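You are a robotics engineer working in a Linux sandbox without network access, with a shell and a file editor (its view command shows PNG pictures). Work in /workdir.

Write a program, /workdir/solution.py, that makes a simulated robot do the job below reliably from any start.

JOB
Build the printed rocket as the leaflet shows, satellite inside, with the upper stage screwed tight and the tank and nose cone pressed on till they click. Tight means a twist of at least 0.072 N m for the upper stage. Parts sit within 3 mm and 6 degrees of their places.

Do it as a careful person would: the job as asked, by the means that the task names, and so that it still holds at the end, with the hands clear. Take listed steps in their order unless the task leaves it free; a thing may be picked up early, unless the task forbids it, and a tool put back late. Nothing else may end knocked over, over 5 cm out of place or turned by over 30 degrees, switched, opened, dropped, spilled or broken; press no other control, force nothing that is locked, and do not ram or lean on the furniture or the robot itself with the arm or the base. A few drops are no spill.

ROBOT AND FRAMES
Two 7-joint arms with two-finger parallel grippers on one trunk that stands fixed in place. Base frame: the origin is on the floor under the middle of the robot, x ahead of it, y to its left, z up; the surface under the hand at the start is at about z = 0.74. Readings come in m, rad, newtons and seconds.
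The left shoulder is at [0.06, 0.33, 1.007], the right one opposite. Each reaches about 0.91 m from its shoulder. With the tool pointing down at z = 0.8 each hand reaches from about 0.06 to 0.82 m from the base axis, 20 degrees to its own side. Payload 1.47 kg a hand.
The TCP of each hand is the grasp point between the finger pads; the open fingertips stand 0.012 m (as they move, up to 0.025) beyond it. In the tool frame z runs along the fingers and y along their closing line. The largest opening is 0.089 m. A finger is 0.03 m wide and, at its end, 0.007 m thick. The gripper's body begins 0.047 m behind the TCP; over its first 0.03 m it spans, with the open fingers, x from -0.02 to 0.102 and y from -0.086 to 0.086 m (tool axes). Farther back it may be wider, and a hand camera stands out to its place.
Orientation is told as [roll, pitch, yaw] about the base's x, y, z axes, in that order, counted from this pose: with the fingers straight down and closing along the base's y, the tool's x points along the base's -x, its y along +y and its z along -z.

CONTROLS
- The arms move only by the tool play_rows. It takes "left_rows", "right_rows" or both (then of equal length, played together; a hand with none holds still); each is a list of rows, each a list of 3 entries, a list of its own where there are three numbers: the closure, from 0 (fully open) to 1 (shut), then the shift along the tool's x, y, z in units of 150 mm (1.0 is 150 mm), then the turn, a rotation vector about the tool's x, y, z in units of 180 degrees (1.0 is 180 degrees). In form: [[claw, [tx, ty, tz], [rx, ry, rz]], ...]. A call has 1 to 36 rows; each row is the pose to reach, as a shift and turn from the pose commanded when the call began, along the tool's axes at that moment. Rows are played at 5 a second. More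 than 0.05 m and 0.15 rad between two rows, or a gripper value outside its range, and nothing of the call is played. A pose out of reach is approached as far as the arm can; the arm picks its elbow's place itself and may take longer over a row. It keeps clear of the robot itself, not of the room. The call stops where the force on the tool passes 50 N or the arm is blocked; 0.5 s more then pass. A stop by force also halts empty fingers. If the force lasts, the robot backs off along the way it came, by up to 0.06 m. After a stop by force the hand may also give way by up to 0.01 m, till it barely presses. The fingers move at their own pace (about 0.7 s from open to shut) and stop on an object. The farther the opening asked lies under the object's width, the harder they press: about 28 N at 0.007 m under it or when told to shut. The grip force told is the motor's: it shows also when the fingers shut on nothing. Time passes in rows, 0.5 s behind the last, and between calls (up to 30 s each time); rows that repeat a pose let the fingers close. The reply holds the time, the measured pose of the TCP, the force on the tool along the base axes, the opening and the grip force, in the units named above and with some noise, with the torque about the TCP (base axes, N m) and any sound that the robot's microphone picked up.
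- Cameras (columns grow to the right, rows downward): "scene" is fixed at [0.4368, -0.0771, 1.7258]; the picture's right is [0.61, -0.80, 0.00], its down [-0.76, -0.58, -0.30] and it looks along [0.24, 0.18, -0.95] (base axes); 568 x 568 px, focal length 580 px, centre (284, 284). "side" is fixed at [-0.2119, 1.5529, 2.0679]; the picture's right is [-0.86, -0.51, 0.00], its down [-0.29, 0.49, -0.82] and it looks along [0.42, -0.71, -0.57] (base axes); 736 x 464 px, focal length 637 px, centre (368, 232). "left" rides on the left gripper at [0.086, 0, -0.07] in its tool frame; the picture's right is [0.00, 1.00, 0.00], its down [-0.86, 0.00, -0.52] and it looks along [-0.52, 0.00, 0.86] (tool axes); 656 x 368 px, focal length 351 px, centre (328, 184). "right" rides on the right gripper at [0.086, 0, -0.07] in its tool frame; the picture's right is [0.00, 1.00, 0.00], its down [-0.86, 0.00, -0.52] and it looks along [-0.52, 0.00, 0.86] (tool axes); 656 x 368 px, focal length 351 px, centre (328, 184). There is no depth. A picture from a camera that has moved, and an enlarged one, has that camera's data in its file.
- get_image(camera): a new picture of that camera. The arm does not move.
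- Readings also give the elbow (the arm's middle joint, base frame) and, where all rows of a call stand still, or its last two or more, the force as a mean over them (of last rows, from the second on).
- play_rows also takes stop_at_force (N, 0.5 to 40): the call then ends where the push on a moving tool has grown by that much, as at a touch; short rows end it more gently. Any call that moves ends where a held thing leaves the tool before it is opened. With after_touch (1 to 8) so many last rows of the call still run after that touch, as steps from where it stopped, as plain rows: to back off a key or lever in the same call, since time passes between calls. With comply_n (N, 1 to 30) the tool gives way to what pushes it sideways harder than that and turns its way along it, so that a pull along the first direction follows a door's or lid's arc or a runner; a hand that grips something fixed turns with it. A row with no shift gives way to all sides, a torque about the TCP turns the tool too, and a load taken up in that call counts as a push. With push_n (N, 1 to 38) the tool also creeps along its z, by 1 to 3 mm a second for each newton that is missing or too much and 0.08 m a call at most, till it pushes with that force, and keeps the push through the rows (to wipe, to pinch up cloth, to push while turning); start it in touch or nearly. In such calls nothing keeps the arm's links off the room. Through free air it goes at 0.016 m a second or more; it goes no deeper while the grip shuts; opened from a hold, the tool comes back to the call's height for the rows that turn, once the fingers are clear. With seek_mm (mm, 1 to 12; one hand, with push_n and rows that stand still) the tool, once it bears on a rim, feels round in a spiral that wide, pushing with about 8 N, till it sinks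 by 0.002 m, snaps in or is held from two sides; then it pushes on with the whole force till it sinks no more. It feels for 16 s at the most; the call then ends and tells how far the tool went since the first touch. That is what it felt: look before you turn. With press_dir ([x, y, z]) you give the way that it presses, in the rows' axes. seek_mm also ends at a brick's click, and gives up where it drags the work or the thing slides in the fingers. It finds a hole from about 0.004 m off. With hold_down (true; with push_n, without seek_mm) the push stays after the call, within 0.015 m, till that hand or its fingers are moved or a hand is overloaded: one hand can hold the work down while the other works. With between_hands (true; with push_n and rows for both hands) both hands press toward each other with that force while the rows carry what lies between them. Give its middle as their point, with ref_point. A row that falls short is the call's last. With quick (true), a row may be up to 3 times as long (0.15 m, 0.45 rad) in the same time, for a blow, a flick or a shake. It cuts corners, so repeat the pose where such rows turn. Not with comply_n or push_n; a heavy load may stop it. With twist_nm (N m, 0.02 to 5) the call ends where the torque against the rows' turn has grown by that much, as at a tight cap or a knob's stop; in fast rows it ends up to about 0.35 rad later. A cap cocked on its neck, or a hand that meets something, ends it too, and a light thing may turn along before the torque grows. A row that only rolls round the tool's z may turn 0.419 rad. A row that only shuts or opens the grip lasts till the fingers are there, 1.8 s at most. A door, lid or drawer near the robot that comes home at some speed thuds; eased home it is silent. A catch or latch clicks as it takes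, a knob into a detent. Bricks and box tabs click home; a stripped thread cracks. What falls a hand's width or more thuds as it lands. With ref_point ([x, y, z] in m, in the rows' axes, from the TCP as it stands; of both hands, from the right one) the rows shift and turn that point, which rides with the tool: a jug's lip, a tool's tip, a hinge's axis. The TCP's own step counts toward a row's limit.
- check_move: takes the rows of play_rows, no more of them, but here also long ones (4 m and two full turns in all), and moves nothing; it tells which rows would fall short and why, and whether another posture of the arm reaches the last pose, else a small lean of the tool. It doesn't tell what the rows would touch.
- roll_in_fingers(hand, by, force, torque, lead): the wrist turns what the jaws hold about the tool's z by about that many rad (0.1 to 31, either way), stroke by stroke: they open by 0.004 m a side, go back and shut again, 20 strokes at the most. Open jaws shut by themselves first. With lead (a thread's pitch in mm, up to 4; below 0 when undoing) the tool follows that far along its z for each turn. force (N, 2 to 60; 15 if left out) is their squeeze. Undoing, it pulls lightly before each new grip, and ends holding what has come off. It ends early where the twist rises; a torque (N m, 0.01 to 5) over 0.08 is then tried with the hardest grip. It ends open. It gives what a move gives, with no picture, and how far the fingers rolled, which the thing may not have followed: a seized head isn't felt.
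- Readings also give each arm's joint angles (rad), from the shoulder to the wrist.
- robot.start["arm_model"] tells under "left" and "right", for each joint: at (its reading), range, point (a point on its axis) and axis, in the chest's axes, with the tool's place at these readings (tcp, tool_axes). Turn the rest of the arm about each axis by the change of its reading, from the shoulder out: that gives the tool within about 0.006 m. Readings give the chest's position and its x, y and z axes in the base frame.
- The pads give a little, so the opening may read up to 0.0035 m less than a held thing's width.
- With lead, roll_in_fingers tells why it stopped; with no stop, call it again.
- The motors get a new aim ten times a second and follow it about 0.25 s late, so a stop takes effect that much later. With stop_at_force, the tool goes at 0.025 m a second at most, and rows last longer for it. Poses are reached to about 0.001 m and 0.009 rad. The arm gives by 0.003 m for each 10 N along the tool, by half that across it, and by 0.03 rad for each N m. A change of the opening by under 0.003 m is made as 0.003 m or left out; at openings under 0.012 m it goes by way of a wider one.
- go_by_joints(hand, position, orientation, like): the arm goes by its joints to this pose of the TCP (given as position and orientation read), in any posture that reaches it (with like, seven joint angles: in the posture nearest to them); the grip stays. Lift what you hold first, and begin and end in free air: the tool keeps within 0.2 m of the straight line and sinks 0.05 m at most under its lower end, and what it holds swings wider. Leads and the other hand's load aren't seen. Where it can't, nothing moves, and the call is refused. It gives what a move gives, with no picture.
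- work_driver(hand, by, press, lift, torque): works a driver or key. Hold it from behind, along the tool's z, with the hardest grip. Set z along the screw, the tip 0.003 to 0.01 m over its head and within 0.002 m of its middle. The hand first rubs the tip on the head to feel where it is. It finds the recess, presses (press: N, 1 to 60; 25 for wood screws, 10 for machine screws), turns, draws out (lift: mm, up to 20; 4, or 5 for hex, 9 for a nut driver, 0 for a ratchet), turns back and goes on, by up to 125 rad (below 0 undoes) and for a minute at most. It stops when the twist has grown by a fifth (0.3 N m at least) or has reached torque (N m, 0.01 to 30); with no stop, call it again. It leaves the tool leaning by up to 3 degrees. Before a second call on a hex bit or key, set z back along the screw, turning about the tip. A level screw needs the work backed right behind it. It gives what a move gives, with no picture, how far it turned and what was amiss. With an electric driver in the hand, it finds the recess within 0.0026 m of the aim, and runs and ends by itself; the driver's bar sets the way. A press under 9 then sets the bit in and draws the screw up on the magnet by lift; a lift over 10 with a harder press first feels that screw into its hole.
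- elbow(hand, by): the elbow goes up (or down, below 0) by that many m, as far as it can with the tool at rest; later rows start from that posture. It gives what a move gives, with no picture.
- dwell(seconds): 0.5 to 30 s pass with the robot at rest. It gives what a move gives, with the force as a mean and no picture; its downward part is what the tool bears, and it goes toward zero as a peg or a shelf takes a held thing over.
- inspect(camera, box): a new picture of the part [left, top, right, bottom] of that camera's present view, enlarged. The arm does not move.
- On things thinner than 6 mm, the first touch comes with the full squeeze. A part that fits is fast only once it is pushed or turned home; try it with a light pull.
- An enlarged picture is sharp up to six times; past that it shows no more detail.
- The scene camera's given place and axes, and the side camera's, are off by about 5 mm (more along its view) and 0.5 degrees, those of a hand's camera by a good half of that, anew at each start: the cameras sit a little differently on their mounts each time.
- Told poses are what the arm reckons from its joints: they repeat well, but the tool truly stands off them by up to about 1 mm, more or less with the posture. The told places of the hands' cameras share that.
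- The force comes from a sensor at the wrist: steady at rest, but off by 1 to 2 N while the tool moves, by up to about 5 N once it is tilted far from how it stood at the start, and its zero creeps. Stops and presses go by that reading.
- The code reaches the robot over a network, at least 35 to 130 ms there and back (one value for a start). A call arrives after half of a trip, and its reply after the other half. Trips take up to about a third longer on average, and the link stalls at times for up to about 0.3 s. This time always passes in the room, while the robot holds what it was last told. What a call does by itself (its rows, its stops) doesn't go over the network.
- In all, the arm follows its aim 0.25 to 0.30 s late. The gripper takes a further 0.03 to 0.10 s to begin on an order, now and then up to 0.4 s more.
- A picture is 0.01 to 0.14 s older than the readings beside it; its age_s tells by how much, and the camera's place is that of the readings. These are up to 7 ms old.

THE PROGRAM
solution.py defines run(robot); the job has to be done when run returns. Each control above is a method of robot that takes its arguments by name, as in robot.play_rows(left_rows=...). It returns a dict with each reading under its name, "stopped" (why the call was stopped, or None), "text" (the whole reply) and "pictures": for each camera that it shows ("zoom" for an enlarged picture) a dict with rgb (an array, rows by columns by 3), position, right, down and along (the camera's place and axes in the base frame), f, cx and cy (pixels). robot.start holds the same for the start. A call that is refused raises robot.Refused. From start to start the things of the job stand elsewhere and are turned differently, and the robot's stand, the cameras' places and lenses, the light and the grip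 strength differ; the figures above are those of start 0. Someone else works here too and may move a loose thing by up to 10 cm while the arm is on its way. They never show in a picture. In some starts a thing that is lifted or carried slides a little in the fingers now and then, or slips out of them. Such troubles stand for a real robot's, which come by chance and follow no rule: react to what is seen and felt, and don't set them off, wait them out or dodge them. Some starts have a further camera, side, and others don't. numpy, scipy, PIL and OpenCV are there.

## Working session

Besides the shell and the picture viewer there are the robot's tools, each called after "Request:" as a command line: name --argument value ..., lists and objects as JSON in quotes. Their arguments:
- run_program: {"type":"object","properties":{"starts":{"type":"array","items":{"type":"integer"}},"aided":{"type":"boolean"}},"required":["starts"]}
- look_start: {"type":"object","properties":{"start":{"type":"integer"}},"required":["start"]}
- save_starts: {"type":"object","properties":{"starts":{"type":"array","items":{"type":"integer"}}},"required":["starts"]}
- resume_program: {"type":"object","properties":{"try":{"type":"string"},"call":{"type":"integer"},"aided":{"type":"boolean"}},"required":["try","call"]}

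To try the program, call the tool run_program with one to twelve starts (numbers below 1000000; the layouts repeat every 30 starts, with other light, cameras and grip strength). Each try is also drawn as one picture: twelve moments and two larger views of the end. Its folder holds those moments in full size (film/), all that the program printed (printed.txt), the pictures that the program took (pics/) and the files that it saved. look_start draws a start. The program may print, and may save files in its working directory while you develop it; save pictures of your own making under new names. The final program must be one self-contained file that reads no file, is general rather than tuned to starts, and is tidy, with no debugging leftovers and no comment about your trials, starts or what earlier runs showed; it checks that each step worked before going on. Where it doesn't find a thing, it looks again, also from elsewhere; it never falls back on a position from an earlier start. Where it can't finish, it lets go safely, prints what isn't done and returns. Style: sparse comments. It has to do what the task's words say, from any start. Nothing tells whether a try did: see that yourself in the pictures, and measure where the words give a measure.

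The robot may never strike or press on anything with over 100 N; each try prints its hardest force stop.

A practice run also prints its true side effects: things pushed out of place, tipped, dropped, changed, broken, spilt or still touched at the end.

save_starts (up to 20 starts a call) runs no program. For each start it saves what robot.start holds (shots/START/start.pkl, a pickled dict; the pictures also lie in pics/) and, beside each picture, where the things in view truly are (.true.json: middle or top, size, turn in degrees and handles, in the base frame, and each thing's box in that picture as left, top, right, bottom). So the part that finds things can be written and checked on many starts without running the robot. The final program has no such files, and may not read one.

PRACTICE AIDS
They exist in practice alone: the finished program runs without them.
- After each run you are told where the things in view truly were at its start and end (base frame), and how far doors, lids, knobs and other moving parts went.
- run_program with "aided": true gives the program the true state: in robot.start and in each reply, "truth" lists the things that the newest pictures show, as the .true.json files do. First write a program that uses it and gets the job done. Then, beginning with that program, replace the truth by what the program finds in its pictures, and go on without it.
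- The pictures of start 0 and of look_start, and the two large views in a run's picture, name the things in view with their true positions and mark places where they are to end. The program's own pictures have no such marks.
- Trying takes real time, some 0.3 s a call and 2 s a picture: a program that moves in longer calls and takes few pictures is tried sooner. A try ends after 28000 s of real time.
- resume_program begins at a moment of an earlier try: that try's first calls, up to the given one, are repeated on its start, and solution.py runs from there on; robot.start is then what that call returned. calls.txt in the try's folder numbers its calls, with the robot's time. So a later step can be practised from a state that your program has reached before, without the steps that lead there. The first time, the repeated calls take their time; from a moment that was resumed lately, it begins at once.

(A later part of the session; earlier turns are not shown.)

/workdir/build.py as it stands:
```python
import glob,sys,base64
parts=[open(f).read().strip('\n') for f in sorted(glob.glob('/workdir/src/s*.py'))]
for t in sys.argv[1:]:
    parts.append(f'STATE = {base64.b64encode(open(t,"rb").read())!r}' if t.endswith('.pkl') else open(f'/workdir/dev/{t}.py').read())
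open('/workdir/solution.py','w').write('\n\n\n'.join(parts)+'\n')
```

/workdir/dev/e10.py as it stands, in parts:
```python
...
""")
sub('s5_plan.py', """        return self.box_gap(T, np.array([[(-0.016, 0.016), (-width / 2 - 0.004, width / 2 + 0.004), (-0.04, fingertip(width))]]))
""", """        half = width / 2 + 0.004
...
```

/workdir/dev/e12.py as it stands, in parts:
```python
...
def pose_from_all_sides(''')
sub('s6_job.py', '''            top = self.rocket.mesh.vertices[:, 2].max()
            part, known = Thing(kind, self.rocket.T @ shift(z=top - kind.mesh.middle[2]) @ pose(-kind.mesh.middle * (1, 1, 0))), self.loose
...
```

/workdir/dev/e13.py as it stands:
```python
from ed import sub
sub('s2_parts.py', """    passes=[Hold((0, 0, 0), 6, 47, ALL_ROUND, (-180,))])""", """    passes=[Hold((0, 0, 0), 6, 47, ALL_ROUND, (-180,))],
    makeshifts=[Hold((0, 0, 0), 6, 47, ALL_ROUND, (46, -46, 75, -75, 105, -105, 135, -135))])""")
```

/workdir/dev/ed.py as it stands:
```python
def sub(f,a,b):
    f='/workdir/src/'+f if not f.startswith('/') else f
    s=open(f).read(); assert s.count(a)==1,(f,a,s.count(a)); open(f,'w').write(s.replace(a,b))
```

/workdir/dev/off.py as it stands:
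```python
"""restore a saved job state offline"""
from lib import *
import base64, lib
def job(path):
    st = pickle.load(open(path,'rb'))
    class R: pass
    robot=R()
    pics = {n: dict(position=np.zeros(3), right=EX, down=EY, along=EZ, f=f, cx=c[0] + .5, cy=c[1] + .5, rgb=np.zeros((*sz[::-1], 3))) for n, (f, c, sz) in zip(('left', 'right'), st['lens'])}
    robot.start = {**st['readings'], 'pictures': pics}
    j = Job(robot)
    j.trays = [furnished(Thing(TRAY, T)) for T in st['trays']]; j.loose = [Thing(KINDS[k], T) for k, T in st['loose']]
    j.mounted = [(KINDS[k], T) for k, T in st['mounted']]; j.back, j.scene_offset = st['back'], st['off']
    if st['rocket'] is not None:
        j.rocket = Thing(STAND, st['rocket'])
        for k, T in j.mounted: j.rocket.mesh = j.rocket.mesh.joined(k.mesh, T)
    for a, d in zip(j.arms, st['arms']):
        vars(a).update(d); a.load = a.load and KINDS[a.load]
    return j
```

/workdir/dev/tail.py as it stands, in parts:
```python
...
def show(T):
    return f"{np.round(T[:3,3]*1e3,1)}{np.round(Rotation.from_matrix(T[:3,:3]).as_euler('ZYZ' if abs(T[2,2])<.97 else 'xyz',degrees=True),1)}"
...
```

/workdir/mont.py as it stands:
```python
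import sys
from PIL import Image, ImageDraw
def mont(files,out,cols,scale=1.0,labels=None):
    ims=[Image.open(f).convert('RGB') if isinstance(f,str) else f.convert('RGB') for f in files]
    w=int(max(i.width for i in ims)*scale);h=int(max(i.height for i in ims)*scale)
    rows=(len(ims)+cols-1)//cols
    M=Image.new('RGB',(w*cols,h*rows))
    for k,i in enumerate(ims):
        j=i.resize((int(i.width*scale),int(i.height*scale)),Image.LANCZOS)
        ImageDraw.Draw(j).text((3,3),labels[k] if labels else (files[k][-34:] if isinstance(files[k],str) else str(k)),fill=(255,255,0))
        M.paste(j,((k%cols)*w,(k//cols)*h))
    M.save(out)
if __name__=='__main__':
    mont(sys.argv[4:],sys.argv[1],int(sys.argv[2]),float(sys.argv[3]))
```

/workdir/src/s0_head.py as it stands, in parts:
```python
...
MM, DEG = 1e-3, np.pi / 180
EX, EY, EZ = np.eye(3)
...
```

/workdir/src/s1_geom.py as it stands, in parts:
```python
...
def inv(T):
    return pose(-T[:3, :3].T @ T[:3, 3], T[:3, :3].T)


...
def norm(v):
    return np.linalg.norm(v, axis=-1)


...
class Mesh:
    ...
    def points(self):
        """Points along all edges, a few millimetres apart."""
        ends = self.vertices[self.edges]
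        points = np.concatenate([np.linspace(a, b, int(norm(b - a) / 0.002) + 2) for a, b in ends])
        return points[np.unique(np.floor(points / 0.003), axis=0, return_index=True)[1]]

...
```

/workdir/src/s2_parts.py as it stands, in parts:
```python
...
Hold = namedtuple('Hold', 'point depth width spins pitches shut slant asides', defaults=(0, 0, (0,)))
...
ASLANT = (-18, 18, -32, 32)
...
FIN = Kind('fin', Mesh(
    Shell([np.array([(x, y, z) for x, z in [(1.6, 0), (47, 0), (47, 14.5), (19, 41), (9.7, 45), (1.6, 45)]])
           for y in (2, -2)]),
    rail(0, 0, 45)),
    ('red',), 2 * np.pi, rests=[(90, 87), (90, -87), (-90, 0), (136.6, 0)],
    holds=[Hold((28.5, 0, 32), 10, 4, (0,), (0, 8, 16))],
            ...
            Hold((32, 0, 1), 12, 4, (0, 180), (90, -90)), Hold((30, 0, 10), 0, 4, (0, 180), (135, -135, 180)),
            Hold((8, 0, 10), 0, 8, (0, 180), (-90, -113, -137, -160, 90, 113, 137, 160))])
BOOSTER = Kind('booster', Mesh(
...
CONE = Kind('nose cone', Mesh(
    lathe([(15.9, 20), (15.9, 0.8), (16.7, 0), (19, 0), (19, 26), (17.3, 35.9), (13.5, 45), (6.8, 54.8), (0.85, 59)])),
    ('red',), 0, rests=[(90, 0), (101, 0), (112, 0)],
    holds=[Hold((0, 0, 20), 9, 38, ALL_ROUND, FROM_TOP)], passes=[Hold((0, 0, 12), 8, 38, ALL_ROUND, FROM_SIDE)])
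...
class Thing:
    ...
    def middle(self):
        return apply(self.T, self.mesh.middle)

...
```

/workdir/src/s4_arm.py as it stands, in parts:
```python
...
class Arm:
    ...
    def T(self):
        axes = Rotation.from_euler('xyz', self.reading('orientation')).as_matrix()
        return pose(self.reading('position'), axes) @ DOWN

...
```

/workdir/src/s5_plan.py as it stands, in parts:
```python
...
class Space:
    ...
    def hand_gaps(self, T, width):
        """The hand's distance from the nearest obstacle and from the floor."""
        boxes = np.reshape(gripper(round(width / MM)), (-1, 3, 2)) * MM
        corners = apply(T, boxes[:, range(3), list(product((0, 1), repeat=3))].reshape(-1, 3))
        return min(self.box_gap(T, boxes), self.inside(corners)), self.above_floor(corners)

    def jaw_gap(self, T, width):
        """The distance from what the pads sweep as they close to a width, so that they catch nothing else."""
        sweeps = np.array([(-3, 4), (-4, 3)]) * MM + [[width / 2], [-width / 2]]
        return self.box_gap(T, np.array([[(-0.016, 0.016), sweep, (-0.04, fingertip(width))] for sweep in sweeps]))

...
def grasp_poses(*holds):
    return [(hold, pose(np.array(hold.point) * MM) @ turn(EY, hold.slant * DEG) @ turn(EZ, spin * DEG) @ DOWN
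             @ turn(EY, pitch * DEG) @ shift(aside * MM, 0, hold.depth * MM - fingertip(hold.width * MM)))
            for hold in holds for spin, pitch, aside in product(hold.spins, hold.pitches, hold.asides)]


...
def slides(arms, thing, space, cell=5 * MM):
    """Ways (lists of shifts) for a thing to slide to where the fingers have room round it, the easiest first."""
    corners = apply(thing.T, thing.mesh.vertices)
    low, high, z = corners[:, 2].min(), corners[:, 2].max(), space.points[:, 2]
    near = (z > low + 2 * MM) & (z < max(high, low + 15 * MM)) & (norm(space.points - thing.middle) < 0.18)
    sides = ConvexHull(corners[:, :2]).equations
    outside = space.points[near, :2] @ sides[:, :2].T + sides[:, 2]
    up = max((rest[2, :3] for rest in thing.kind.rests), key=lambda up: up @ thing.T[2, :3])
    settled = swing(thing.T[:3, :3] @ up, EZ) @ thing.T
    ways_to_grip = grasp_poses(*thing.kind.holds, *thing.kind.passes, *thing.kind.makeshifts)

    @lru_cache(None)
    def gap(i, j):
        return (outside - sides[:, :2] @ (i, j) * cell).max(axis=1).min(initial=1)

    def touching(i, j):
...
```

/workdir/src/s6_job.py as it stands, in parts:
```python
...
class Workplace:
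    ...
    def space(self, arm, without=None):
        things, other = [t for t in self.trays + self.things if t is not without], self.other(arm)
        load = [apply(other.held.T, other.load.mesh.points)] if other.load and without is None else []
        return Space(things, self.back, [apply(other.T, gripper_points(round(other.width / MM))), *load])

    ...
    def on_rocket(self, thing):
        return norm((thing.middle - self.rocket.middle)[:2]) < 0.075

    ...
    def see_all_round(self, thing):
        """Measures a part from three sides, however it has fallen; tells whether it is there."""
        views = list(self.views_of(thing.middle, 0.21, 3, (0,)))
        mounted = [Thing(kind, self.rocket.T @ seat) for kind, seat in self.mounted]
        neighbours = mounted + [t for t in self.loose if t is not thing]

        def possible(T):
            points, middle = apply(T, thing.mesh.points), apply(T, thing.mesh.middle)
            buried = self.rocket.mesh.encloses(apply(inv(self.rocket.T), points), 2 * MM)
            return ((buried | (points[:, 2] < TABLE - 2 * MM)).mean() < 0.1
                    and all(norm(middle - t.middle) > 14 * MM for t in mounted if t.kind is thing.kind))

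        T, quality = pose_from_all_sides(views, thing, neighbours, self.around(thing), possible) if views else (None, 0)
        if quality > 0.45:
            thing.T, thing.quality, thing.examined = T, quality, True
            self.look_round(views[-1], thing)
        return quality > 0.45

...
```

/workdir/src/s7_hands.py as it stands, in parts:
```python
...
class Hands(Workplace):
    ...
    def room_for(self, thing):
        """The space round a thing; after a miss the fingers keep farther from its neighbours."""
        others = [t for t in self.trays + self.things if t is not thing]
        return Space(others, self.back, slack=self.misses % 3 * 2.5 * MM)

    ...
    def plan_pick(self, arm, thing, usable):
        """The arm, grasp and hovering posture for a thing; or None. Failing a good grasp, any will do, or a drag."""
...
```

```bash
cd /workdir; grep -E '!!|DRAG|EXAMINE|DROP|MOUNTED' runs/041_start119/log.txt | cut -c1-170 | head -24; rm -f v/a.png; ls runs/041_start119/o*.png | tr '\n' ' '; sed -n 1,192p src/s1_geom.py | sed -n 95,192p
```

```text
[42 91s] DROP fin 0.84 [433.3  15.8 834.8][ -0.   -0.  -89.2]
[43 93s] !! dropped on purpose
[54 118s] EXAMINE fin 0.28 [50, 52, 54] [387.4   9.  823.8] [402.6  37.7 825.9][-92.5  54.1 -36.3]
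[69 150s] EXAMINE fin 0.67 [65, 67, 69] [433.2  -7.8 775.5] [432.9  15.6 752.9][ -0.   -0.2 -89.3]
[69 150s] DRAG fin towed [0. 0. 0.] tilt 17 got [-1.4   0.07  1.97] 1
[81 174s] DRAG fin towed [0. 0. 0.] tilt 17 got [-0.51  0.61 -1.88] 0
[93 190s] DRAG fin towed [0. 0. 0.] tilt 17 got [-0.36  0.44 -0.03] 0
[105 206s] DRAG fin towed [0. 0. 0.] tilt 17 got [ 0.62  0.47 -0.01] 0
[108 209s] !! found no way to take the fin
[127 244s] MOUNTED fin -0.3 -> -0.3
[136 258s] DRAG fin towed [0. 0. 0.] tilt 17 got [0.33 1.2  0.03] 1
[148 275s] DRAG fin towed [0. 0. 0.] tilt 17 got [0.54 0.58 0.05] 1
[157 288s] DRAG fin towed [0. 0. 0.] tilt 17 got [ 1.1   0.07 -0.02] 1
[166 301s] DRAG fin towed [0. 0. 0.] tilt 17 got [ 0.31  0.6  -0.01] 1
[175 314s] DRAG fin towed [0. 0. 0.] tilt 17 got [-0.42  0.76  0.11] 0
[178 317s] !! found no way to take the fin
[190 332s] DRAG fin towed [0. 0. 0.] tilt 17 got [0.39 0.13 0.4 ] 0
[199 345s] DRAG fin towed [0. 0. 0.] tilt 17 got [0.01 0.18 0.14] 0
[211 362s] DRAG fin towed [0. 0. 0.] tilt 17 got [0.76 0.87 0.36] 1
[223 378s] DRAG fin towed [0. 0. 0.] tilt 17 got [ 0.12  0.46 -0.01] 0
[226 381s] !! found no way to take the fin
[234 394s] !! cannot reach a place for the fin
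[234 394s] !! cannot reach a place for the fin
[245 412s] !! cannot reach a place for the fin
runs/041_start119/o003.png runs/041_start119/o004.png runs/041_start119/o005.png runs/041_start119/o007.png runs/041_start119/o010.png runs/041_start119/o020.png runs/041_start119/o022.png runs/041_start119/o024.png runs/041_start119/o027.png runs/041_start119/o029.png runs/041_start119/o031.png runs/041_start119/o034.png runs/041_start119/o037.png runs/041_start119/o045.png runs/041_start119/o046.png runs/041_start119/o047.png runs/041_start119/o048.png runs/041_start119/o050.png runs/041_start119/o052.png runs/041_start119/o054.png runs/041_start119/o058.png runs/041_start119/o063.png runs/041_start119/o065.png runs/041_start119/o067.png runs/041_start119/o069.png runs/041_start119/o081.png runs/041_start119/o084.png runs/041_start119/o087.png runs/041_start119/o093.png runs/041_start119/o096.png runs/041_start119/o099.png runs/041_start119/o105.png runs/041_start119/o108.png runs/041_start119/o112.png runs/041_start119/o119.png runs/041_start119/o124.png runs/041_start119/o127.png runs/041_start119/o130.png runs/041_start119/o136.png runs/041_start119/o139.png runs/041_start119/o142.png runs/041_start119/o148.png runs/041_start119/o151.png runs/041_start119/o157.png runs/041_start119/o160.png runs/041_start119/o166.png runs/041_start119/o169.png runs/041_start119/o175.png runs/041_start119/o178.png runs/041_start119/o181.png runs/041_start119/o184.png runs/041_start119/o190.png runs/041_start119/o193.png runs/041_start119/o199.png runs/041_start119/o202.png runs/041_start119/o205.png runs/041_start119/o211.png runs/041_start119/o214.png runs/041_start119/o217.png runs/041_start119/o223.png runs/041_start119/o226.png runs/041_start119/o230.png runs/041_start119/o241.png     def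 __init__(self, *shells):
        self.shells = shells
        vertices, faces, ring_of, stripes, seams = [], [], [], [], []
        for shell in shells:
            first, n = len(vertices), len(shell.rings[0])
            vertices.extend(np.concatenate(shell.rings))
            index = first + np.arange(len(shell.rings) * n).reshape(-1, n)
            faces += [list(index[0, ::-1]), list(index[-1])]
            for low, high in zip(index, index[1:]):
                faces += [[low[i - 1], low[i], high[i], high[i - 1]] for i in range(n)]
            ring_of.extend(np.repeat(index[:, 0], n))
            stripes += [index[k, 0] for k in shell.stripes]
            seams += [index[k, 0] for k in shell.seams]
        self.vertices = np.array(vertices) * MM
        self.sides = np.array([(f[i - 1], f[i]) for f in faces for i in range(len(f))])
        self.side_face = np.array([k for k, f in enumerate(faces) for _ in f])
        self.anchors = self.vertices[[f[0] for f in faces]]
        normals = np.zeros((len(faces), 3))
        np.add.at(normals, self.side_face, np.cross(*self.vertices[self.sides.T]))
        self.normals = normals / (norm(normals)[:, None] + 1e-15)
        order = np.lexsort(np.sort(self.sides, axis=1).T)
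        self.edges = self.sides[order[::2]]
        self.edge_faces = self.side_face[order].reshape(-1, 2)
        a, b = np.array(ring_of)[self.edges.T]
        bend = np.einsum('ij,ij->i', *self.normals[self.edge_faces.T])
        along = np.diff(self.vertices[self.edges], axis=1)[:, 0]
        convex = np.einsum('ij,ij->i', np.cross(*self.normals[self.edge_faces.T]), along) > 0
        self.creased = (convex & (bend < np.cos(38 * DEG))) | ((a == b) & np.isin(a, stripes))
        self.shown = ~((a == b) & np.isin(a, seams))
        self.middle = (self.vertices.min(0) + self.vertices.max(0)) / 2
        self.radius = norm(self.vertices - self.middle).max()

    @cached_property
    def points(self):
        """Points along all edges, a few millimetres apart."""
        ends = self.vertices[self.edges]
        points = np.concatenate([np.linspace(a, b, int(norm(b - a) / 0.002) + 2) for a, b in ends])
        return points[np.unique(np.floor(points / 0.003), axis=0, return_index=True)[1]]

    @cached_property
    def hulls(self):
        return [ConvexHull(np.concatenate(shell.rings) * MM).equations for shell in self.shells]

    def encloses(self, points, depth):
        """Which points lie that deep inside."""
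        return np.any([(points @ hull[:, :3].T + hull[:, 3]).max(axis=1) < -depth for hull in self.hulls], axis=0)

    def joined(self, other, T):
        """This mesh with another one set at a pose."""
        moved = [shell._replace(rings=apply(T, np.array(shell.rings) * MM) / MM) for shell in other.shells]
        return Mesh(*self.shells, *moved)

    def outline(self, eye):
        """The edges that face an eye point, each with its outer side: 1 or -1 on the contour, 0 on a crease."""
        front = np.einsum('ij,ij->i', self.normals, eye - self.anchors) > 0
        a, b = front[self.edge_faces.T]
        seen = self.shown & ((a != b) | (self.creased & a & b))
        return self.edges[seen], (1 * a - b)[seen]

    def hides(self, T, points):
        """Which camera-frame points lie behind the mesh, T being its pose in the camera."""
        vertices = apply(T, self.vertices)
        hidden = np.zeros(len(points), bool)
        if vertices[:, 2].min() < 0.005:
            return hidden
        flat, q = vertices[:, :2] / vertices[:, 2:], points[:, :2] / points[:, 2:]
        near = np.flatnonzero(((q > flat.min(0)) & (q < flat.max(0))).all(axis=1))
        if not len(near):
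            return hidden
        normals = self.normals @ T[:3, :3].T
        offsets = np.einsum('ij,ij->i', normals, apply(T, self.anchors))
        facing = offsets[self.side_face] < 0
        a, b = flat[self.sides[facing].T].astype(np.float32)
        front, starts = np.unique(self.side_face[facing], return_index=True)
        x, y = q[near].T.astype(np.float32)[:, :, None]
        slope = (b[:, 0] - a[:, 0]) / (b[:, 1] - a[:, 1] + 1e-12)
        crossed = ((a[:, 1] > y) != (b[:, 1] > y)) & (x < a[:, 0] + (y - a[:, 1]) * slope)
        inside = np.logical_xor.reduceat(crossed, starts, axis=1)
        height = points[near] @ normals[front].T - offsets[front]
        hidden[near] = (inside & (height < -0.05 * MM)).any(axis=1)
        return hidden


def lathe(profile, n=36, x=0, y=0, **marks):
    a = np.arange(n) * 2 * np.pi / n
    return Shell([np.c_[x + r * np.cos(a), y + r * np.sin(a), np.full(n, z)] for r, z in profile], **marks)


def loft(*levels, **marks):
    return Shell([np.c_[np.array(outline, float), np.full(len(outline), z)] for outline, z in levels], **marks)


def rectangle(x0, x1, y0, y1):
    return [(x0, y0), (x1, y0), (x1, y1), (x0, y1)]


def block(x0, x1, y0, y1, z0, z1):
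    return loft((rectangle(x0, x1, y0, y1), z0), (rectangle(x0, x1, y0, y1), z1))
```

```bash
cd /workdir; rm -f v/a.png; python3 mont.py v/a.png 2 1 runs/041_start119/o065.png runs/041_start119/o067.png runs/041_start119/o069.png runs/041_start119/o081.png; cd dev; cat > t_119.py <<'E'
from off import *
import time
run='041_start119'
j=job(f'/workdir/runs/{run}/s075.pkl')
print(show(j.rocket.T))
for fin in [t for t in j.loose if t.kind is FIN and j.on_rocket(t)]:
    print(show(inv(j.rocket.T)@fin.T), fin.middle)
    sp=j.room_for(fin)
    for pt,depth in (((28.5,0,32),10),((38,0,20),8),((38,0,20),4),((8,0,42),4),((14,0,42),6)):
      for spin in (0,180):
        print(pt,depth,spin,[ (p, round(1e3*min(sp.hand_gaps(fin.T@G,0.011)[0],sp.jaw_gap(fin.T@G,0.004)),1)) for p in (-34,-17,0,17,34) for h,G in grasp_poses(Hold(pt,depth,4,(spin,),(p,)))])
E
python3 t_119.py 2>&1 | sed 's/np.float64//g'
```

```text
[395.1    1.12 740.  ] [   0.      0.   -134.12]
[-36.44  17.12  13.05] [-0.02  0.3  45.3 ] [ 0.433 -0.008  0.775]
(28.5, 0, 32) 10 0 [(-34, (0.0)), (-17, (0.0)), (0, (0.0)), (17, (0.0)), (34, (0.0))]
(28.5, 0, 32) 10 180 [(-34, (0.0)), (-17, (0.0)), (0, (0.0)), (17, (0.0)), (34, (0.0))]
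(38, 0, 20) 8 0 [(-34, (0.0)), (-17, (0.0)), (0, (0.0)), (17, (0.8)), (34, (2.3))]
(38, 0, 20) 8 180 [(-34, (2.3)), (-17, (0.8)), (0, (0.0)), (17, (0.0)), (34, (0.0))]
(38, 0, 20) 4 0 [(-34, (0.0)), (-17, (0.0)), (0, (0.0)), (17, (1.9)), (34, (3.4))]
(38, 0, 20) 4 180 [(-34, (3.4)), (-17, (1.9)), (0, (0.0)), (17, (0.0)), (34, (0.0))]
(8, 0, 42) 4 0 [(-34, (0.0)), (-17, (0.0)), (0, (0.0)), (17, (0.0)), (34, (0.0))]
(8, 0, 42) 4 180 [(-34, (0.0)), (-17, (0.0)), (0, (0.0)), (17, (0.0)), (34, (0.0))]
(14, 0, 42) 6 0 [(-34, (0.0)), (-17, (0.0)), (0, (0.0)), (17, (0.0)), (34, (0.0))]
(14, 0, 42) 6 180 [(-34, (0.0)), (-17, (0.0)), (0, (0.0)), (17, (0.0)), (34, (0.0))]
```

View /workdir/v/a.png

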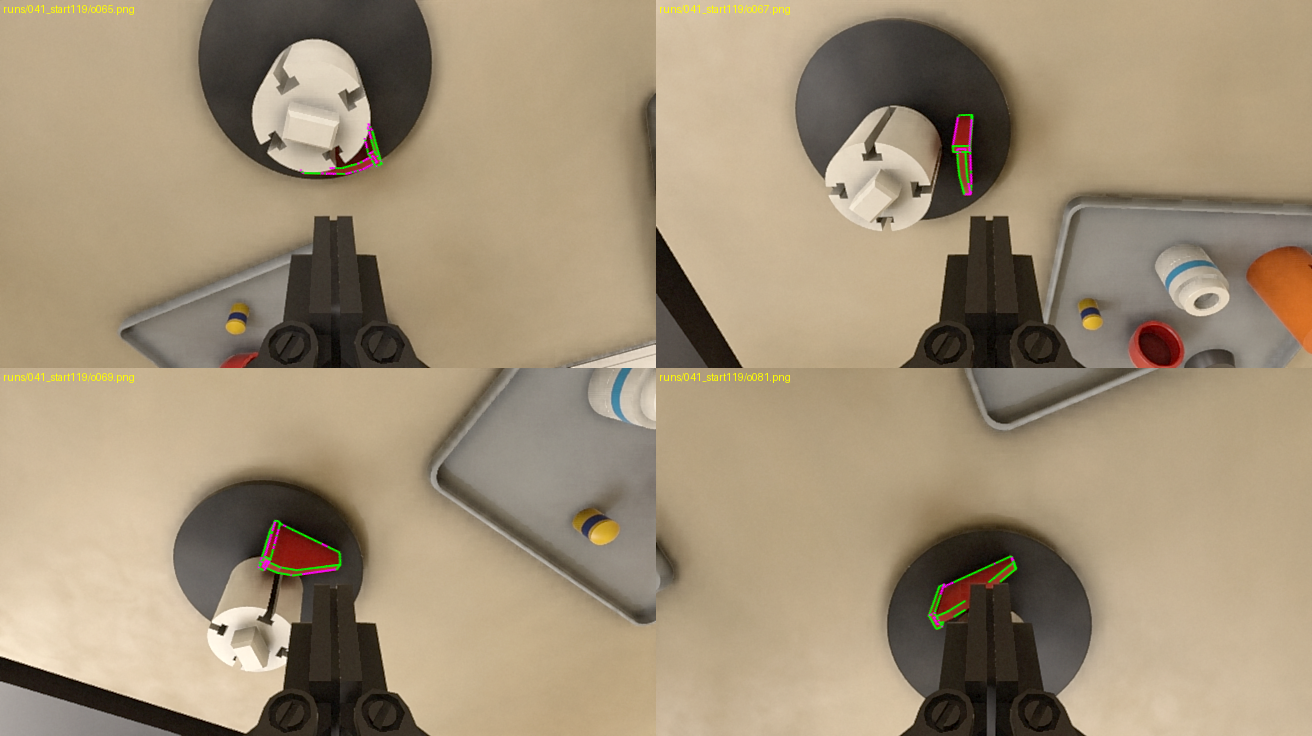

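```bash
cd /workdir/dev; cat > e1.py <<'E'
from ed import sub
sub('s2_parts.py', """            Hold((8, 0, 10), 0, 8, (0, 180), (-90, -113, -137, -160, 90, 113, 137, 160))])""",
"""            Hold((8, 0, 10), 0, 8, (0, 180), (-90, -113, -137, -160, 90, 113, 137, 160))],
    makeshifts=[Hold((38, 0, 20), 7, 4, (0, 180), (0, *ASLANT)),
                Hold((23.5, 0, 10), 4, 47, (90, 270), (0,), asides=(0, -9, 9)),
                *[Hold((23.5, 0, 21), 2, 47, (90, 270), (-90,), slant=slant) for slant in (0, 180)]])""")
sub('s6_job.py', """            thing.T, thing.quality, thing.examined = T, quality, True
""", """            thing.T, thing.quality, thing.examined = T, quality, True
            self.loose = [t for t in self.loose if t is thing or norm(t.middle - thing.middle) > 0.02]
""")
sub('s5_plan.py', """    low, high, z = corners[:, 2].min(), corners[:, 2].max(), space.points[:, 2]
    near = (z > low + 2 * MM) & (z < max(high, low + 15 * MM)) & (norm(space.points - thing.middle) < 0.18)
    sides = ConvexHull(corners[:, :2]).equations
    outside = space.points[near, :2] @ sides[:, :2].T + sides[:, 2]
""", """    near = (space.points[:, 2] > corners[:, 2].min() + 2 * MM) & (norm(space.points - thing.middle) < 0.13)
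    sides = np.unique(ConvexHull(np.r_[corners, corners + 0.012 * EZ]).equations.round(5), axis=0)
    outside = space.points[near] @ sides[:, :3].T + sides[:, 3]
""")
E
cat ed.py; python3 e1.py; cat > t_110.py <<'E'
from off import *
import time
for run,n in (('041_start110',220),('041_start119',75)):
  j=job(f'/workdir/runs/{run}/s{n:03d}.pkl')
  j.loose=[t for t in j.loose if not (t.kind is CONE and t.middle[1]>0.3)]
  for fin in [t for t in j.loose if t.kind is FIN and (t.tilt>.2 or j.on_rocket(t))]:
    print(show(fin.T), fin.middle)
    sp=j.room_for(fin)
    t=time.time(); ways=list(islice(slides(j.arms,fin,sp),3)); print(time.time()-t)
    for w in ways: print([tuple(np.round(s[:2,3]*1e3).astype(int).tolist()) for s in w])
    plan=j.plan_pick(j.arms[0],fin,lambda *a:False); print(plan and (plan[1].cost, plan[1].hold))
E
python3 t_110.py; python3 t_101.py | cut -c1-200
```

```text
def sub(f,a,b):
    f='/workdir/src/'+f if not f.startswith('/') else f
    s=open(f).read(); assert s.count(a)==1,(f,a,s.count(a)); open(f,'w').write(s.replace(a,b))
[540.94 170.55 748.21] [ 87.96  91.24 103.46] [0.519 0.194 0.753]
0.16286039352416992
[(0, 5), (0, 10), (5, 15), (10, 20)]
[(0, 5), (0, 10), (0, 15), (0, 20), (5, 25), (10, 30)]
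[(0, 5), (0, 10), (0, 15), (0, 20), (0, 25), (0, 30), (5, 35), (10, 40)]
(np.float64(6.367050087954249), Hold(point=(23.5, 0, 21), depth=2, width=47, spins=(90, 270), pitches=(-90,), shut=0, slant=0, asides=(0,)))
[588.83 346.27 747.34] [176.38  89.73 109.6 ] [0.565 0.326 0.755]
0.22792410850524902
[(0, 5), (0, 10)]
[(-5, 5), (-10, 10)]
[(5, 5), (10, 0)]
(np.float64(2.5337303967919973), Hold(point=(15, 0, 22.5), depth=2, width=45, spins=(90, 270), pitches=(-90,), shut=0, slant=270, asides=(0,)))
[432.76  15.36 753.05] [ -0.02   0.3  -88.82] [ 0.433 -0.008  0.775]
0.3628559112548828
[(0, -5), (0, -10)]
[(0, 5), (0, 10)]
[(5, 0), (10, 0)]
(np.float64(1.9007145040113003), Hold(point=(23.5, 0, 10), depth=4, width=47, spins=(90, 270), pitches=(0,), shut=0, slant=0, asides=(0, -9, 9)))
['[ 630.43 -217.7   740.  ] [0.   0.   0.12]', '[642.29 218.8  740.  ] [0.   0.   0.02]']
[575.11 240.75 748.22] [-172.23   88.71   87.02]
[(0, -5), (5, -10), (10, -10), (15, -10), (20, -10)]
[(0, -5), (5, -5), (10, -5), (15, -5), (20, -5), (25, -5)]
[(0, -5), (5, -10), (10, -15), (15, -15), (20, -15), (25, -15)]
[(0, -5), (5, -10), (10, -10), (15, -10), (20, -10), (25, -10), (30, -10)]
[(0, -5), (5, -5), (10, -5), (15, -5), (20, -5), (25, -5), (30, -5), (35, -5)]
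[(0, -5), (5, -10), (10, -15), (15, -15), (20, -20)]
[(0, -5), (5, -10), (10, -15), (15, -15), (20, -15), (25, -20), (30, -20)]
[(0, -5), (5, -10), (10, -15), (15, -15), (20, -15), (25, -15), (30, -15), (35, -15)]
[(0, -5), (5, -10), (10, -10), (15, -10), (20, -10), (25, -10), (30, -10), (35, -10), (40, -10)]
[(0, -5), (5, -10), (10, -15), (15, -15), (20, -15), (25, -20), (30, -25), (35, -25)]
[(0, -5), (5, -5), (10, -5), (15, -5), (20, -5), (25, -5), (30, -5), (35, -5), (40, -5), (45, -5)]
[(0, -5), (5, -10), (10, -15), (15, -15), (20, -15), (25, -20), (30, -20), (35, -20), (40, -20)]
Grasp(cost=np.float64(2.6217956663499917), G=array([[ 0.   ,  1.   , -0.   ,  0.024],
       [ 0.   , -0.   , -1.   ,  0.021],
       [-1.   ,  0.   , -0.   ,  0.021],
       [ 0.   ,  0.   ,  0.   ,  1.   ]]), hold=Hold(point=(23.5, 0, 21), depth=2, width=47, spins=(90, 270), pitches=(-90,), shut=0, slant=0, asides=(0,)), opening=0.054)
```

```bash
cd /workdir; python3 build.py tail xf
```

```text
(no output)
```

Request:
run_program --starts '[110,119,120,121,122,123,124,125,126,127]' --aided true

```text
start 110: the program ran to its end; ended at 454 s after 219 calls; force stops 0; side effects: none; picture: runs/042_start110/film.png
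truly, at the start (base frame, m): rocket stand middle [0.667, 0.045, 0.783], turned -74.0 degrees; rocket fin middle [0.563, 0.317, 0.766], turned -90.0 degrees; rocket fin middle [0.647, 0.317, 0.766], turned -90.0 degrees; rocket fin middle [0.563, 0.227, 0.766], turned -90.0 degrees; rocket fin middle [0.647, 0.227, 0.766], turned -90.0 degrees; rocket booster middle [0.7, 0.32, 0.785], turned 0.0 degrees; rocket booster middle [0.7, 0.23, 0.785], turned 0.0 degrees; rocket collar middle [0.69, -0.216, 0.75], turned -91.0 degrees; model satellite middle [0.541, -0.166, 0.756], turned -91.0 degrees; fuel tank middle [0.668, -0.14, 0.768], turned 127.0 degrees; upper stage middle [0.598, -0.136, 0.764], turned -88.0 degrees; nose cone middle [0.609, -0.209, 0.762], turned -45.0 degrees; fin tray middle [0.625, 0.275, 0.748], turned -90.0 degrees
truly, at the end (base frame, m): rocket stand middle [0.391, -0.001, 0.783], turned -135.0 degrees; rocket fin middle [0.352, 0.0, 0.79], turned 179.0 degrees; rocket fin middle [0.43, -0.001, 0.79], turned 0.0 degrees; rocket fin middle [0.391, 0.038, 0.79], turned 90.0 degrees; rocket fin middle [0.391, -0.04, 0.79], turned -90.0 degrees; rocket booster middle [0.702, 0.32, 0.785], turned 0.0 degrees; rocket booster middle [0.702, 0.23, 0.785], turned 0.0 degrees; rocket collar middle [0.69, -0.216, 0.75], turned -91.0 degrees; model satellite middle [0.541, -0.166, 0.756], turned -91.0 degrees; fuel tank middle [0.668, -0.14, 0.768], turned 127.0 degrees; upper stage middle [0.598, -0.136, 0.764], turned -88.0 degrees; nose cone middle [0.609, -0.209, 0.762], turned -45.0 degrees; fin tray middle [0.627, 0.275, 0.748], turned -90.0 degrees
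Setback: dropped on purpose.
Setback: dropped on purpose.
Setback: dropped on purpose.
Setback: the fin has to be taken anew.
The rocket is built.

start 119: the program ran to its end; ended at 406 s after 190 calls; force stops 0; side effects: none; picture: runs/042_start119/film.png
truly, at the start (base frame, m): rocket stand middle [0.622, 0.06, 0.783], turned -75.0 degrees; rocket fin middle [0.563, 0.317, 0.766], turned -90.0 degrees; rocket fin middle [0.647, 0.317, 0.766], turned -90.0 degrees; rocket fin middle [0.563, 0.227, 0.766], turned -90.0 degrees; rocket fin middle [0.647, 0.227, 0.766], turned -90.0 degrees; rocket booster middle [0.7, 0.32, 0.785], turned 0.0 degrees; rocket booster middle [0.7, 0.23, 0.785], turned 0.0 degrees; rocket collar middle [0.667, -0.248, 0.75], turned -59.0 degrees; model satellite middle [0.532, -0.159, 0.756], turned -93.0 degrees; fuel tank middle [0.681, -0.119, 0.786], turned -88.0 degrees; upper stage middle [0.599, -0.111, 0.764], turned -93.0 degrees; nose cone middle [0.591, -0.203, 0.762], turned -119.0 degrees; rocket section tray middle [0.616, -0.164, 0.747], turned -93.0 degrees; fin tray middle [0.625, 0.275, 0.748], turned -90.0 degrees
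truly, at the end (base frame, m): rocket stand middle [0.395, 0.001, 0.783], turned -134.0 degrees; rocket fin middle [0.356, 0.001, 0.79], turned -179.0 degrees; rocket fin middle [0.394, 0.04, 0.79], turned 91.0 degrees; rocket fin middle [0.434, 0.003, 0.79], turned 2.0 degrees; rocket fin middle [0.396, -0.037, 0.79], turned -88.0 degrees; rocket booster middle [0.706, 0.334, 0.785], turned -3.0 degrees; rocket booster middle [0.702, 0.244, 0.785], turned -3.0 degrees; rocket collar middle [0.667, -0.248, 0.75], turned -59.0 degrees; model satellite middle [0.532, -0.159, 0.756], turned -93.0 degrees; fuel tank middle [0.681, -0.119, 0.786], turned -88.0 degrees; upper stage middle [0.599, -0.111, 0.764], turned -93.0 degrees; nose cone middle [0.591, -0.203, 0.762], turned -119.0 degrees; fin tray middle [0.629, 0.293, 0.748], turned -92.0 degrees
Setback: dropped on purpose.
Setback: the fin has to be taken anew.
Setback: dropped on purpose.
Setback: dropped on purpose.
The rocket is built.

start 120: the program ran to its end; ended at 377 s after 175 calls; force stops 0; side effects: none; picture: runs/042_start120/film.png
truly, at the start (base frame, m): rocket stand middle [0.598, 0.063, 0.783], turned 34.0 degrees; rocket fin middle [0.613, 0.316, 0.766], turned -90.0 degrees; rocket fin middle [0.697, 0.316, 0.766], turned -90.0 degrees; rocket fin middle [0.613, 0.226, 0.766], turned -90.0 degrees; rocket fin middle [0.697, 0.226, 0.766], turned -90.0 degrees; rocket booster middle [0.75, 0.32, 0.785], turned 0.0 degrees; rocket booster middle [0.75, 0.23, 0.785], turned 0.0 degrees; rocket collar middle [0.748, -0.209, 0.75], turned -86.0 degrees; model satellite middle [0.596, -0.172, 0.756], turned -86.0 degrees; fuel tank middle [0.738, -0.114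, 0.786], turned -81.0 degrees; upper stage middle [0.64, -0.13, 0.764], turned 147.0 degrees; nose cone middle [0.621, -0.255, 0.763], turned 95.0 degrees; fin tray middle [0.675, 0.275, 0.748], turned -90.0 degrees
truly, at the end (base frame, m): rocket stand middle [0.445, 0.0, 0.783], turned 50.0 degrees; rocket fin middle [0.407, -0.004, 0.79], turned -175.0 degrees; rocket fin middle [0.484, 0.003, 0.79], turned 5.0 degrees; rocket fin middle [0.442, 0.038, 0.79], turned 95.0 degrees; rocket fin middle [0.449, -0.039, 0.79], turned -85.0 degrees; rocket booster middle [0.749, 0.316, 0.785], turned 0.0 degrees; rocket booster middle [0.749, 0.226, 0.785], turned 0.0 degrees; rocket collar middle [0.748, -0.209, 0.75], turned -86.0 degrees; model satellite middle [0.596, -0.172, 0.756], turned -86.0 degrees; fuel tank middle [0.738, -0.114, 0.786], turned -81.0 degrees; upper stage middle [0.64, -0.13, 0.764], turned 147.0 degrees; nose cone middle [0.621, -0.255, 0.763], turned 95.0 degrees
Setback: dropped on purpose.
Setback: dropped on purpose.
Setback: dropped on purpose.
The rocket is built.

start 121: the program ran to its end; ended at 334 s after 164 calls; force stops 0; side effects: none; picture: runs/042_start121/film.png
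truly, at the start (base frame, m): rocket stand middle [0.655, -0.097, 0.783], turned -131.0 degrees; rocket fin middle [0.563, 0.167, 0.766], turned -90.0 degrees; rocket fin middle [0.647, 0.167, 0.766], turned -90.0 degrees; rocket fin middle [0.563, 0.077, 0.766], turned -90.0 degrees; rocket fin middle [0.647, 0.077, 0.766], turned -90.0 degrees; rocket booster middle [0.7, 0.17, 0.785], turned 0.0 degrees; rocket booster middle [0.7, 0.08, 0.785], turned 0.0 degrees; rocket collar middle [0.691, -0.363, 0.75], turned -90.0 degrees; model satellite middle [0.541, -0.315, 0.756], turned -90.0 degrees; fuel tank middle [0.672, -0.291, 0.768], turned 19.0 degrees; upper stage middle [0.586, -0.319, 0.764], turned 1.0 degrees; nose cone middle [0.634, -0.389, 0.762], turned 6.0 degrees; rocket section tray middle [0.625, -0.315, 0.747], turned -90.0 degrees; fin tray middle [0.625, 0.125, 0.748], turned -90.0 degrees
truly, at the end (base frame, m): rocket stand middle [0.39, 0.001, 0.783], turned -135.0 degrees; rocket fin middle [0.39, 0.039, 0.79], turned 90.0 degrees; rocket fin middle [0.39, -0.038, 0.79], turned -89.0 degrees; rocket fin middle [0.429, 0.001, 0.79], turned 0.0 degrees; rocket fin middle [0.351, 0.0, 0.79], turned -180.0 degrees; rocket booster middle [0.7, 0.17, 0.785], turned 0.0 degrees; rocket booster middle [0.7, 0.08, 0.785], turned 0.0 degrees; rocket collar middle [0.691, -0.363, 0.75], turned -90.0 degrees; model satellite middle [0.541, -0.315, 0.756], turned -90.0 degrees; fuel tank middle [0.672, -0.291, 0.768], turned 19.0 degrees; upper stage middle [0.586, -0.319, 0.764], turned 1.0 degrees; nose cone middle [0.634, -0.389, 0.762], turned 6.0 degrees; rocket section tray middle [0.625, -0.315, 0.747], turned -90.0 degrees
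Setback: dropped on purpose.
Setback: dropped on purpose.
Setback: dropped on purpose.
The rocket is built.

start 122: the program ran to its end; ended at 383 s after 195 calls; force stops 0; side effects: none; picture: runs/042_start122/film.png
truly, at the start (base frame, m): rocket stand middle [0.675, 0.047, 0.783], turned 86.0 degrees; rocket fin middle [0.564, 0.307, 0.766], turned -90.0 degrees; rocket fin middle [0.648, 0.307, 0.766], turned -90.0 degrees; rocket fin middle [0.564, 0.217, 0.766], turned -90.0 degrees; rocket fin middle [0.648, 0.217, 0.766], turned -90.0 degrees; rocket booster middle [0.701, 0.311, 0.785], turned 0.0 degrees; rocket booster middle [0.702, 0.221, 0.785], turned 0.0 degrees; rocket collar middle [0.679, -0.214, 0.75], turned -88.0 degrees; model satellite middle [0.527, -0.171, 0.756], turned -88.0 degrees; fuel tank middle [0.672, -0.118, 0.786], turned -83.0 degrees; upper stage middle [0.59, -0.117, 0.764], turned -88.0 degrees; nose cone middle [0.593, -0.185, 0.762], turned 158.0 degrees; rocket section tray middle [0.611, -0.168, 0.747], turned -88.0 degrees; fin tray middle [0.626, 0.266, 0.748], turned -90.0 degrees
truly, at the end (base frame, m): rocket stand middle [0.391, -0.001, 0.783], turned 45.0 degrees; rocket fin middle [0.352, -0.001, 0.79], turned 180.0 degrees; rocket fin middle [0.391, -0.04, 0.79], turned -90.0 degrees; rocket fin middle [0.43, -0.002, 0.79], turned 0.0 degrees; rocket fin middle [0.392, 0.037, 0.79], turned 90.0 degrees; rocket booster middle [0.7, 0.311, 0.785], turned 0.0 degrees; rocket booster middle [0.701, 0.221, 0.785], turned 0.0 degrees; rocket collar middle [0.679, -0.214, 0.75], turned -88.0 degrees; model satellite middle [0.527, -0.171, 0.756], turned -88.0 degrees;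 fuel tank middle [0.672, -0.118, 0.786], turned -83.0 degrees; upper stage middle [0.59, -0.117, 0.764], turned -88.0 degrees; nose cone middle [0.593, -0.185, 0.762], turned 158.0 degrees
Setback: dropped on purpose.
Setback: dropped on purpose.
Setback: dropped on purpose.
Setback: missed the fin.
The rocket is built.

start 123: the program ran to its end; ended at 611 s after 295 calls; force stops 0; side effects: none; picture: runs/042_start123/film.png
truly, at the start (base frame, m): rocket stand middle [0.714, 0.037, 0.783], turned 179.0 degrees; rocket fin middle [0.613, 0.316, 0.766], turned -90.0 degrees; rocket fin middle [0.697, 0.316, 0.766], turned -90.0 degrees; rocket fin middle [0.613, 0.226, 0.766], turned -90.0 degrees; rocket fin middle [0.697, 0.226, 0.766], turned -90.0 degrees; rocket booster middle [0.75, 0.32, 0.785], turned 0.0 degrees; rocket booster middle [0.75, 0.23, 0.785], turned 0.0 degrees; rocket collar middle [0.739, -0.212, 0.75], turned -90.0 degrees; model satellite middle [0.589, -0.164, 0.756], turned -90.0 degrees; fuel tank middle [0.735, -0.116, 0.786], turned -85.0 degrees; upper stage middle [0.641, -0.131, 0.764], turned 6.0 degrees; nose cone middle [0.653, -0.216, 0.773], turned -90.0 degrees
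truly, at the end (base frame, m): rocket stand middle [0.435, 0.0, 0.783], turned -131.0 degrees; rocket fin middle [0.438, -0.038, 0.79], turned -85.0 degrees; rocket fin middle [0.396, -0.002, 0.79], turned -177.0 degrees; rocket fin middle [0.474, 0.003, 0.79], turned 3.0 degrees; rocket fin middle [0.433, 0.039, 0.79], turned 93.0 degrees; rocket booster middle [0.752, 0.321, 0.785], turned 0.0 degrees; rocket booster middle [0.751, 0.231, 0.785], turned 0.0 degrees; rocket collar middle [0.739, -0.212, 0.75], turned -90.0 degrees; model satellite middle [0.589, -0.164, 0.756], turned -90.0 degrees; fuel tank middle [0.735, -0.116, 0.786], turned -85.0 degrees; upper stage middle [0.641, -0.131, 0.764], turned 6.0 degrees; nose cone middle [0.653, -0.216, 0.773], turned -90.0 degrees
Setback: dropped on purpose.
Setback: dropped on purpose.
Setback: found no way to take the fin.
The rocket is built.

start 124: the program ran to its end; ended at 349 s after 162 calls; force stops 0; side effects: none; picture: runs/042_start124/film.png
truly, at the start (base frame, m): rocket stand middle [0.631, -0.054, 0.783], turned -171.0 degrees; rocket fin middle [0.563, 0.217, 0.766], turned -90.0 degrees; rocket fin middle [0.647, 0.217, 0.766], turned -90.0 degrees; rocket fin middle [0.563, 0.127, 0.766], turned -90.0 degrees; rocket fin middle [0.647, 0.127, 0.766], turned -90.0 degrees; rocket booster middle [0.7, 0.22, 0.785], turned 0.0 degrees; rocket booster middle [0.7, 0.13, 0.785], turned 0.0 degrees; rocket collar middle [0.695, -0.339, 0.75], turned -8.0 degrees; model satellite middle [0.541, -0.265, 0.756], turned -90.0 degrees; fuel tank middle [0.69, -0.232, 0.768], turned -94.0 degrees; upper stage middle [0.609, -0.242, 0.764], turned -141.0 degrees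; nose cone middle [0.605, -0.317, 0.773], turned -90.0 degrees; fin tray middle [0.625, 0.175, 0.748], turned -90.0 degrees; rocket section tray middle [0.625, -0.265, 0.747], turned -90.0 degrees
truly, at the end (base frame, m): rocket stand middle [0.391, 0.001, 0.783], turned -135.0 degrees; rocket fin middle [0.353, 0.001, 0.79], turned 180.0 degrees; rocket fin middle [0.391, -0.038, 0.79], turned -90.0 degrees; rocket fin middle [0.392, 0.04, 0.79], turned 90.0 degrees; rocket fin middle [0.43, 0.001, 0.79], turned -1.0 degrees; rocket booster middle [0.7, 0.22, 0.785], turned 0.0 degrees; rocket booster middle [0.7, 0.13, 0.785], turned 0.0 degrees; rocket collar middle [0.695, -0.339, 0.75], turned -8.0 degrees; model satellite middle [0.541, -0.265, 0.756], turned -90.0 degrees; fuel tank middle [0.69, -0.232, 0.768], turned -94.0 degrees; upper stage middle [0.609, -0.242, 0.764], turned -141.0 degrees; nose cone middle [0.605, -0.317, 0.773], turned -90.0 degrees
Setback: dropped on purpose.
Setback: dropped on purpose.
Setback: dropped on purpose.
The rocket is built.

start 125: the program ran to its end; ended at 363 s after 184 calls; force stops 0; side effects: none; picture: runs/042_start125/film.png
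truly, at the start (base frame, m): rocket stand middle [0.63, -0.003, 0.783], turned -7.0 degrees; rocket fin middle [0.613, 0.267, 0.766], turned -90.0 degrees; rocket fin middle [0.697, 0.267, 0.766], turned -90.0 degrees; rocket fin middle [0.613, 0.177, 0.766], turned -90.0 degrees; rocket fin middle [0.697, 0.177, 0.766], turned -90.0 degrees; rocket booster middle [0.75, 0.27, 0.785], turned 0.0 degrees; rocket booster middle [0.75, 0.18, 0.785], turned 0.0 degrees; rocket collar middle [0.73, -0.257, 0.75], turned -85.0 degrees; model satellite middle [0.576, -0.224, 0.756], turned -85.0 degrees; fuel tank middle [0.716, -0.162, 0.786], turned -80.0 degrees; upper stage middle [0.64, -0.189, 0.764], turned -173.0 degrees; nose cone middle [0.636, -0.24, 0.762], turned 160.0 degrees; rocket section tray middle [0.659, -0.216, 0.747], turned -85.0 degrees
truly, at the end (base frame, m): rocket stand middle [0.4, 0.001, 0.783], turned 46.0 degrees; rocket fin middle [0.401, -0.038, 0.79], turned -89.0 degrees; rocket fin middle [0.439, 0.001, 0.79], turned 1.0 degrees; rocket fin middle [0.4, 0.039, 0.79], turned 91.0 degrees; rocket fin middle [0.361, 0.0, 0.79], turned -179.0 degrees; rocket booster middle [0.751, 0.27, 0.785], turned 0.0 degrees; rocket booster middle [0.751, 0.18, 0.785], turned 0.0 degrees; rocket collar middle [0.73, -0.257, 0.75], turned -85.0 degrees; model satellite middle [0.576, -0.224, 0.756], turned -85.0 degrees; fuel tank middle [0.716, -0.162, 0.786], turned -80.0 degrees; upper stage middle [0.64, -0.189, 0.764], turned -173.0 degrees; nose cone middle [0.636, -0.24, 0.762], turned 160.0 degrees
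Setback: dropped on purpose.
Setback: dropped on purpose.
Setback: dropped on purpose.
The rocket is built.

start 126: the program ran to its end; ended at 435 s after 202 calls; force stops 0; side effects: none; picture: runs/042_start126/film.png
truly, at the start (base frame, m): rocket stand middle [0.6, 0.053, 0.783], turned 38.0 degrees; rocket fin middle [0.613, 0.317, 0.766], turned -90.0 degrees; rocket fin middle [0.697, 0.317, 0.766], turned -90.0 degrees; rocket fin middle [0.613, 0.227, 0.766], turned -90.0 degrees; rocket fin middle [0.697, 0.227, 0.766], turned -90.0 degrees; rocket booster middle [0.75, 0.32, 0.785], turned 0.0 degrees; rocket booster middle [0.75, 0.23, 0.785], turned 0.0 degrees; rocket collar middle [0.735, -0.238, 0.75], turned 152.0 degrees; model satellite middle [0.579, -0.17, 0.756], turned -89.0 degrees; fuel tank middle [0.724, -0.119, 0.786], turned -84.0 degrees; upper stage middle [0.653, -0.128, 0.764], turned -134.0 degrees; nose cone middle [0.636, -0.226, 0.762], turned 69.0 degrees; fin tray middle [0.675, 0.275, 0.748], turned -90.0 degrees
truly, at the end (base frame, m): rocket stand middle [0.415, 0.0, 0.783], turned 47.0 degrees; rocket fin middle [0.417, -0.039, 0.79], turned -88.0 degrees; rocket fin middle [0.377, -0.001, 0.79], turned -179.0 degrees; rocket fin middle [0.454, 0.001, 0.79], turned 2.0 degrees; rocket fin middle [0.414, 0.039, 0.79], turned 92.0 degrees; rocket booster middle [0.684, 0.371, 0.785], turned 33.0 degrees; rocket booster middle [0.728, 0.293, 0.785], turned 28.0 degrees; rocket collar middle [0.735, -0.238, 0.75], turned 152.0 degrees; model satellite middle [0.579, -0.17, 0.756], turned -89.0 degrees; fuel tank middle [0.724, -0.119, 0.786], turned -84.0 degrees; upper stage middle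 [0.653, -0.128, 0.764], turned -134.0 degrees; nose cone middle [0.636, -0.226, 0.762], turned 69.0 degrees
Setback: dropped on purpose.
Setback: dropped on purpose.
Setback: missed the fin.
The rocket is built.

start 127: the program ran to its end; ended at 455 s after 183 calls; force stops 0; side effects: none; picture: runs/042_start127/film.png
truly, at the start (base frame, m): rocket stand middle [0.71, 0.067, 0.783], turned -179.0 degrees; rocket fin middle [0.622, 0.311, 0.766], turned -89.0 degrees; rocket fin middle [0.706, 0.312, 0.766], turned -89.0 degrees; rocket fin middle [0.623, 0.221, 0.766], turned -89.0 degrees; rocket fin middle [0.707, 0.222, 0.766], turned -89.0 degrees; rocket booster middle [0.759, 0.316, 0.785], turned 1.0 degrees; rocket booster middle [0.76, 0.226, 0.785], turned 1.0 degrees; rocket collar middle [0.738, -0.235, 0.75], turned -112.0 degrees; model satellite middle [0.587, -0.169, 0.756], turned -87.0 degrees; fuel tank middle [0.73, -0.112, 0.786], turned -82.0 degrees; upper stage middle [0.651, -0.153, 0.764], turned 143.0 degrees; nose cone middle [0.623, -0.231, 0.762], turned -107.0 degrees; rocket section tray middle [0.671, -0.164, 0.747], turned -87.0 degrees
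truly, at the end (base frame, m): rocket stand middle [0.436, 0.002, 0.783], turned -132.0 degrees; rocket fin middle [0.397, -0.001, 0.79], turned -177.0 degrees; rocket fin middle [0.438, -0.037, 0.79], turned -86.0 degrees; rocket fin middle [0.433, 0.04, 0.79], turned 94.0 degrees; rocket fin middle [0.746, 0.206, 0.751], turned -39.0 degrees; rocket booster middle [0.759, 0.316, 0.785], turned 1.0 degrees; rocket booster middle [0.76, 0.226, 0.785], turned 2.0 degrees; rocket collar middle [0.738, -0.235, 0.75], turned -112.0 degrees; model satellite middle [0.587, -0.169, 0.756], turned -87.0 degrees; fuel tank middle [0.73, -0.112, 0.786], turned -82.0 degrees; upper stage middle [0.651, -0.153, 0.764], turned 143.0 degrees; nose cone middle [0.623, -0.231, 0.762], turned -107.0 degrees
Setback: dropped on purpose.
Setback: dropped on purpose.
Setback: dropped on purpose.
Setback: found no way to take the fin.
Setback: found no way to take the fin.
Setback: found no way to take the fin.
Setback: found no way to take the fin.
Setback: found no way to take the fin.
Setback: found no way to take the fin.
Setback: found no way to take the fin.
Setback: found no way to take the fin.
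Not done: fin.
```

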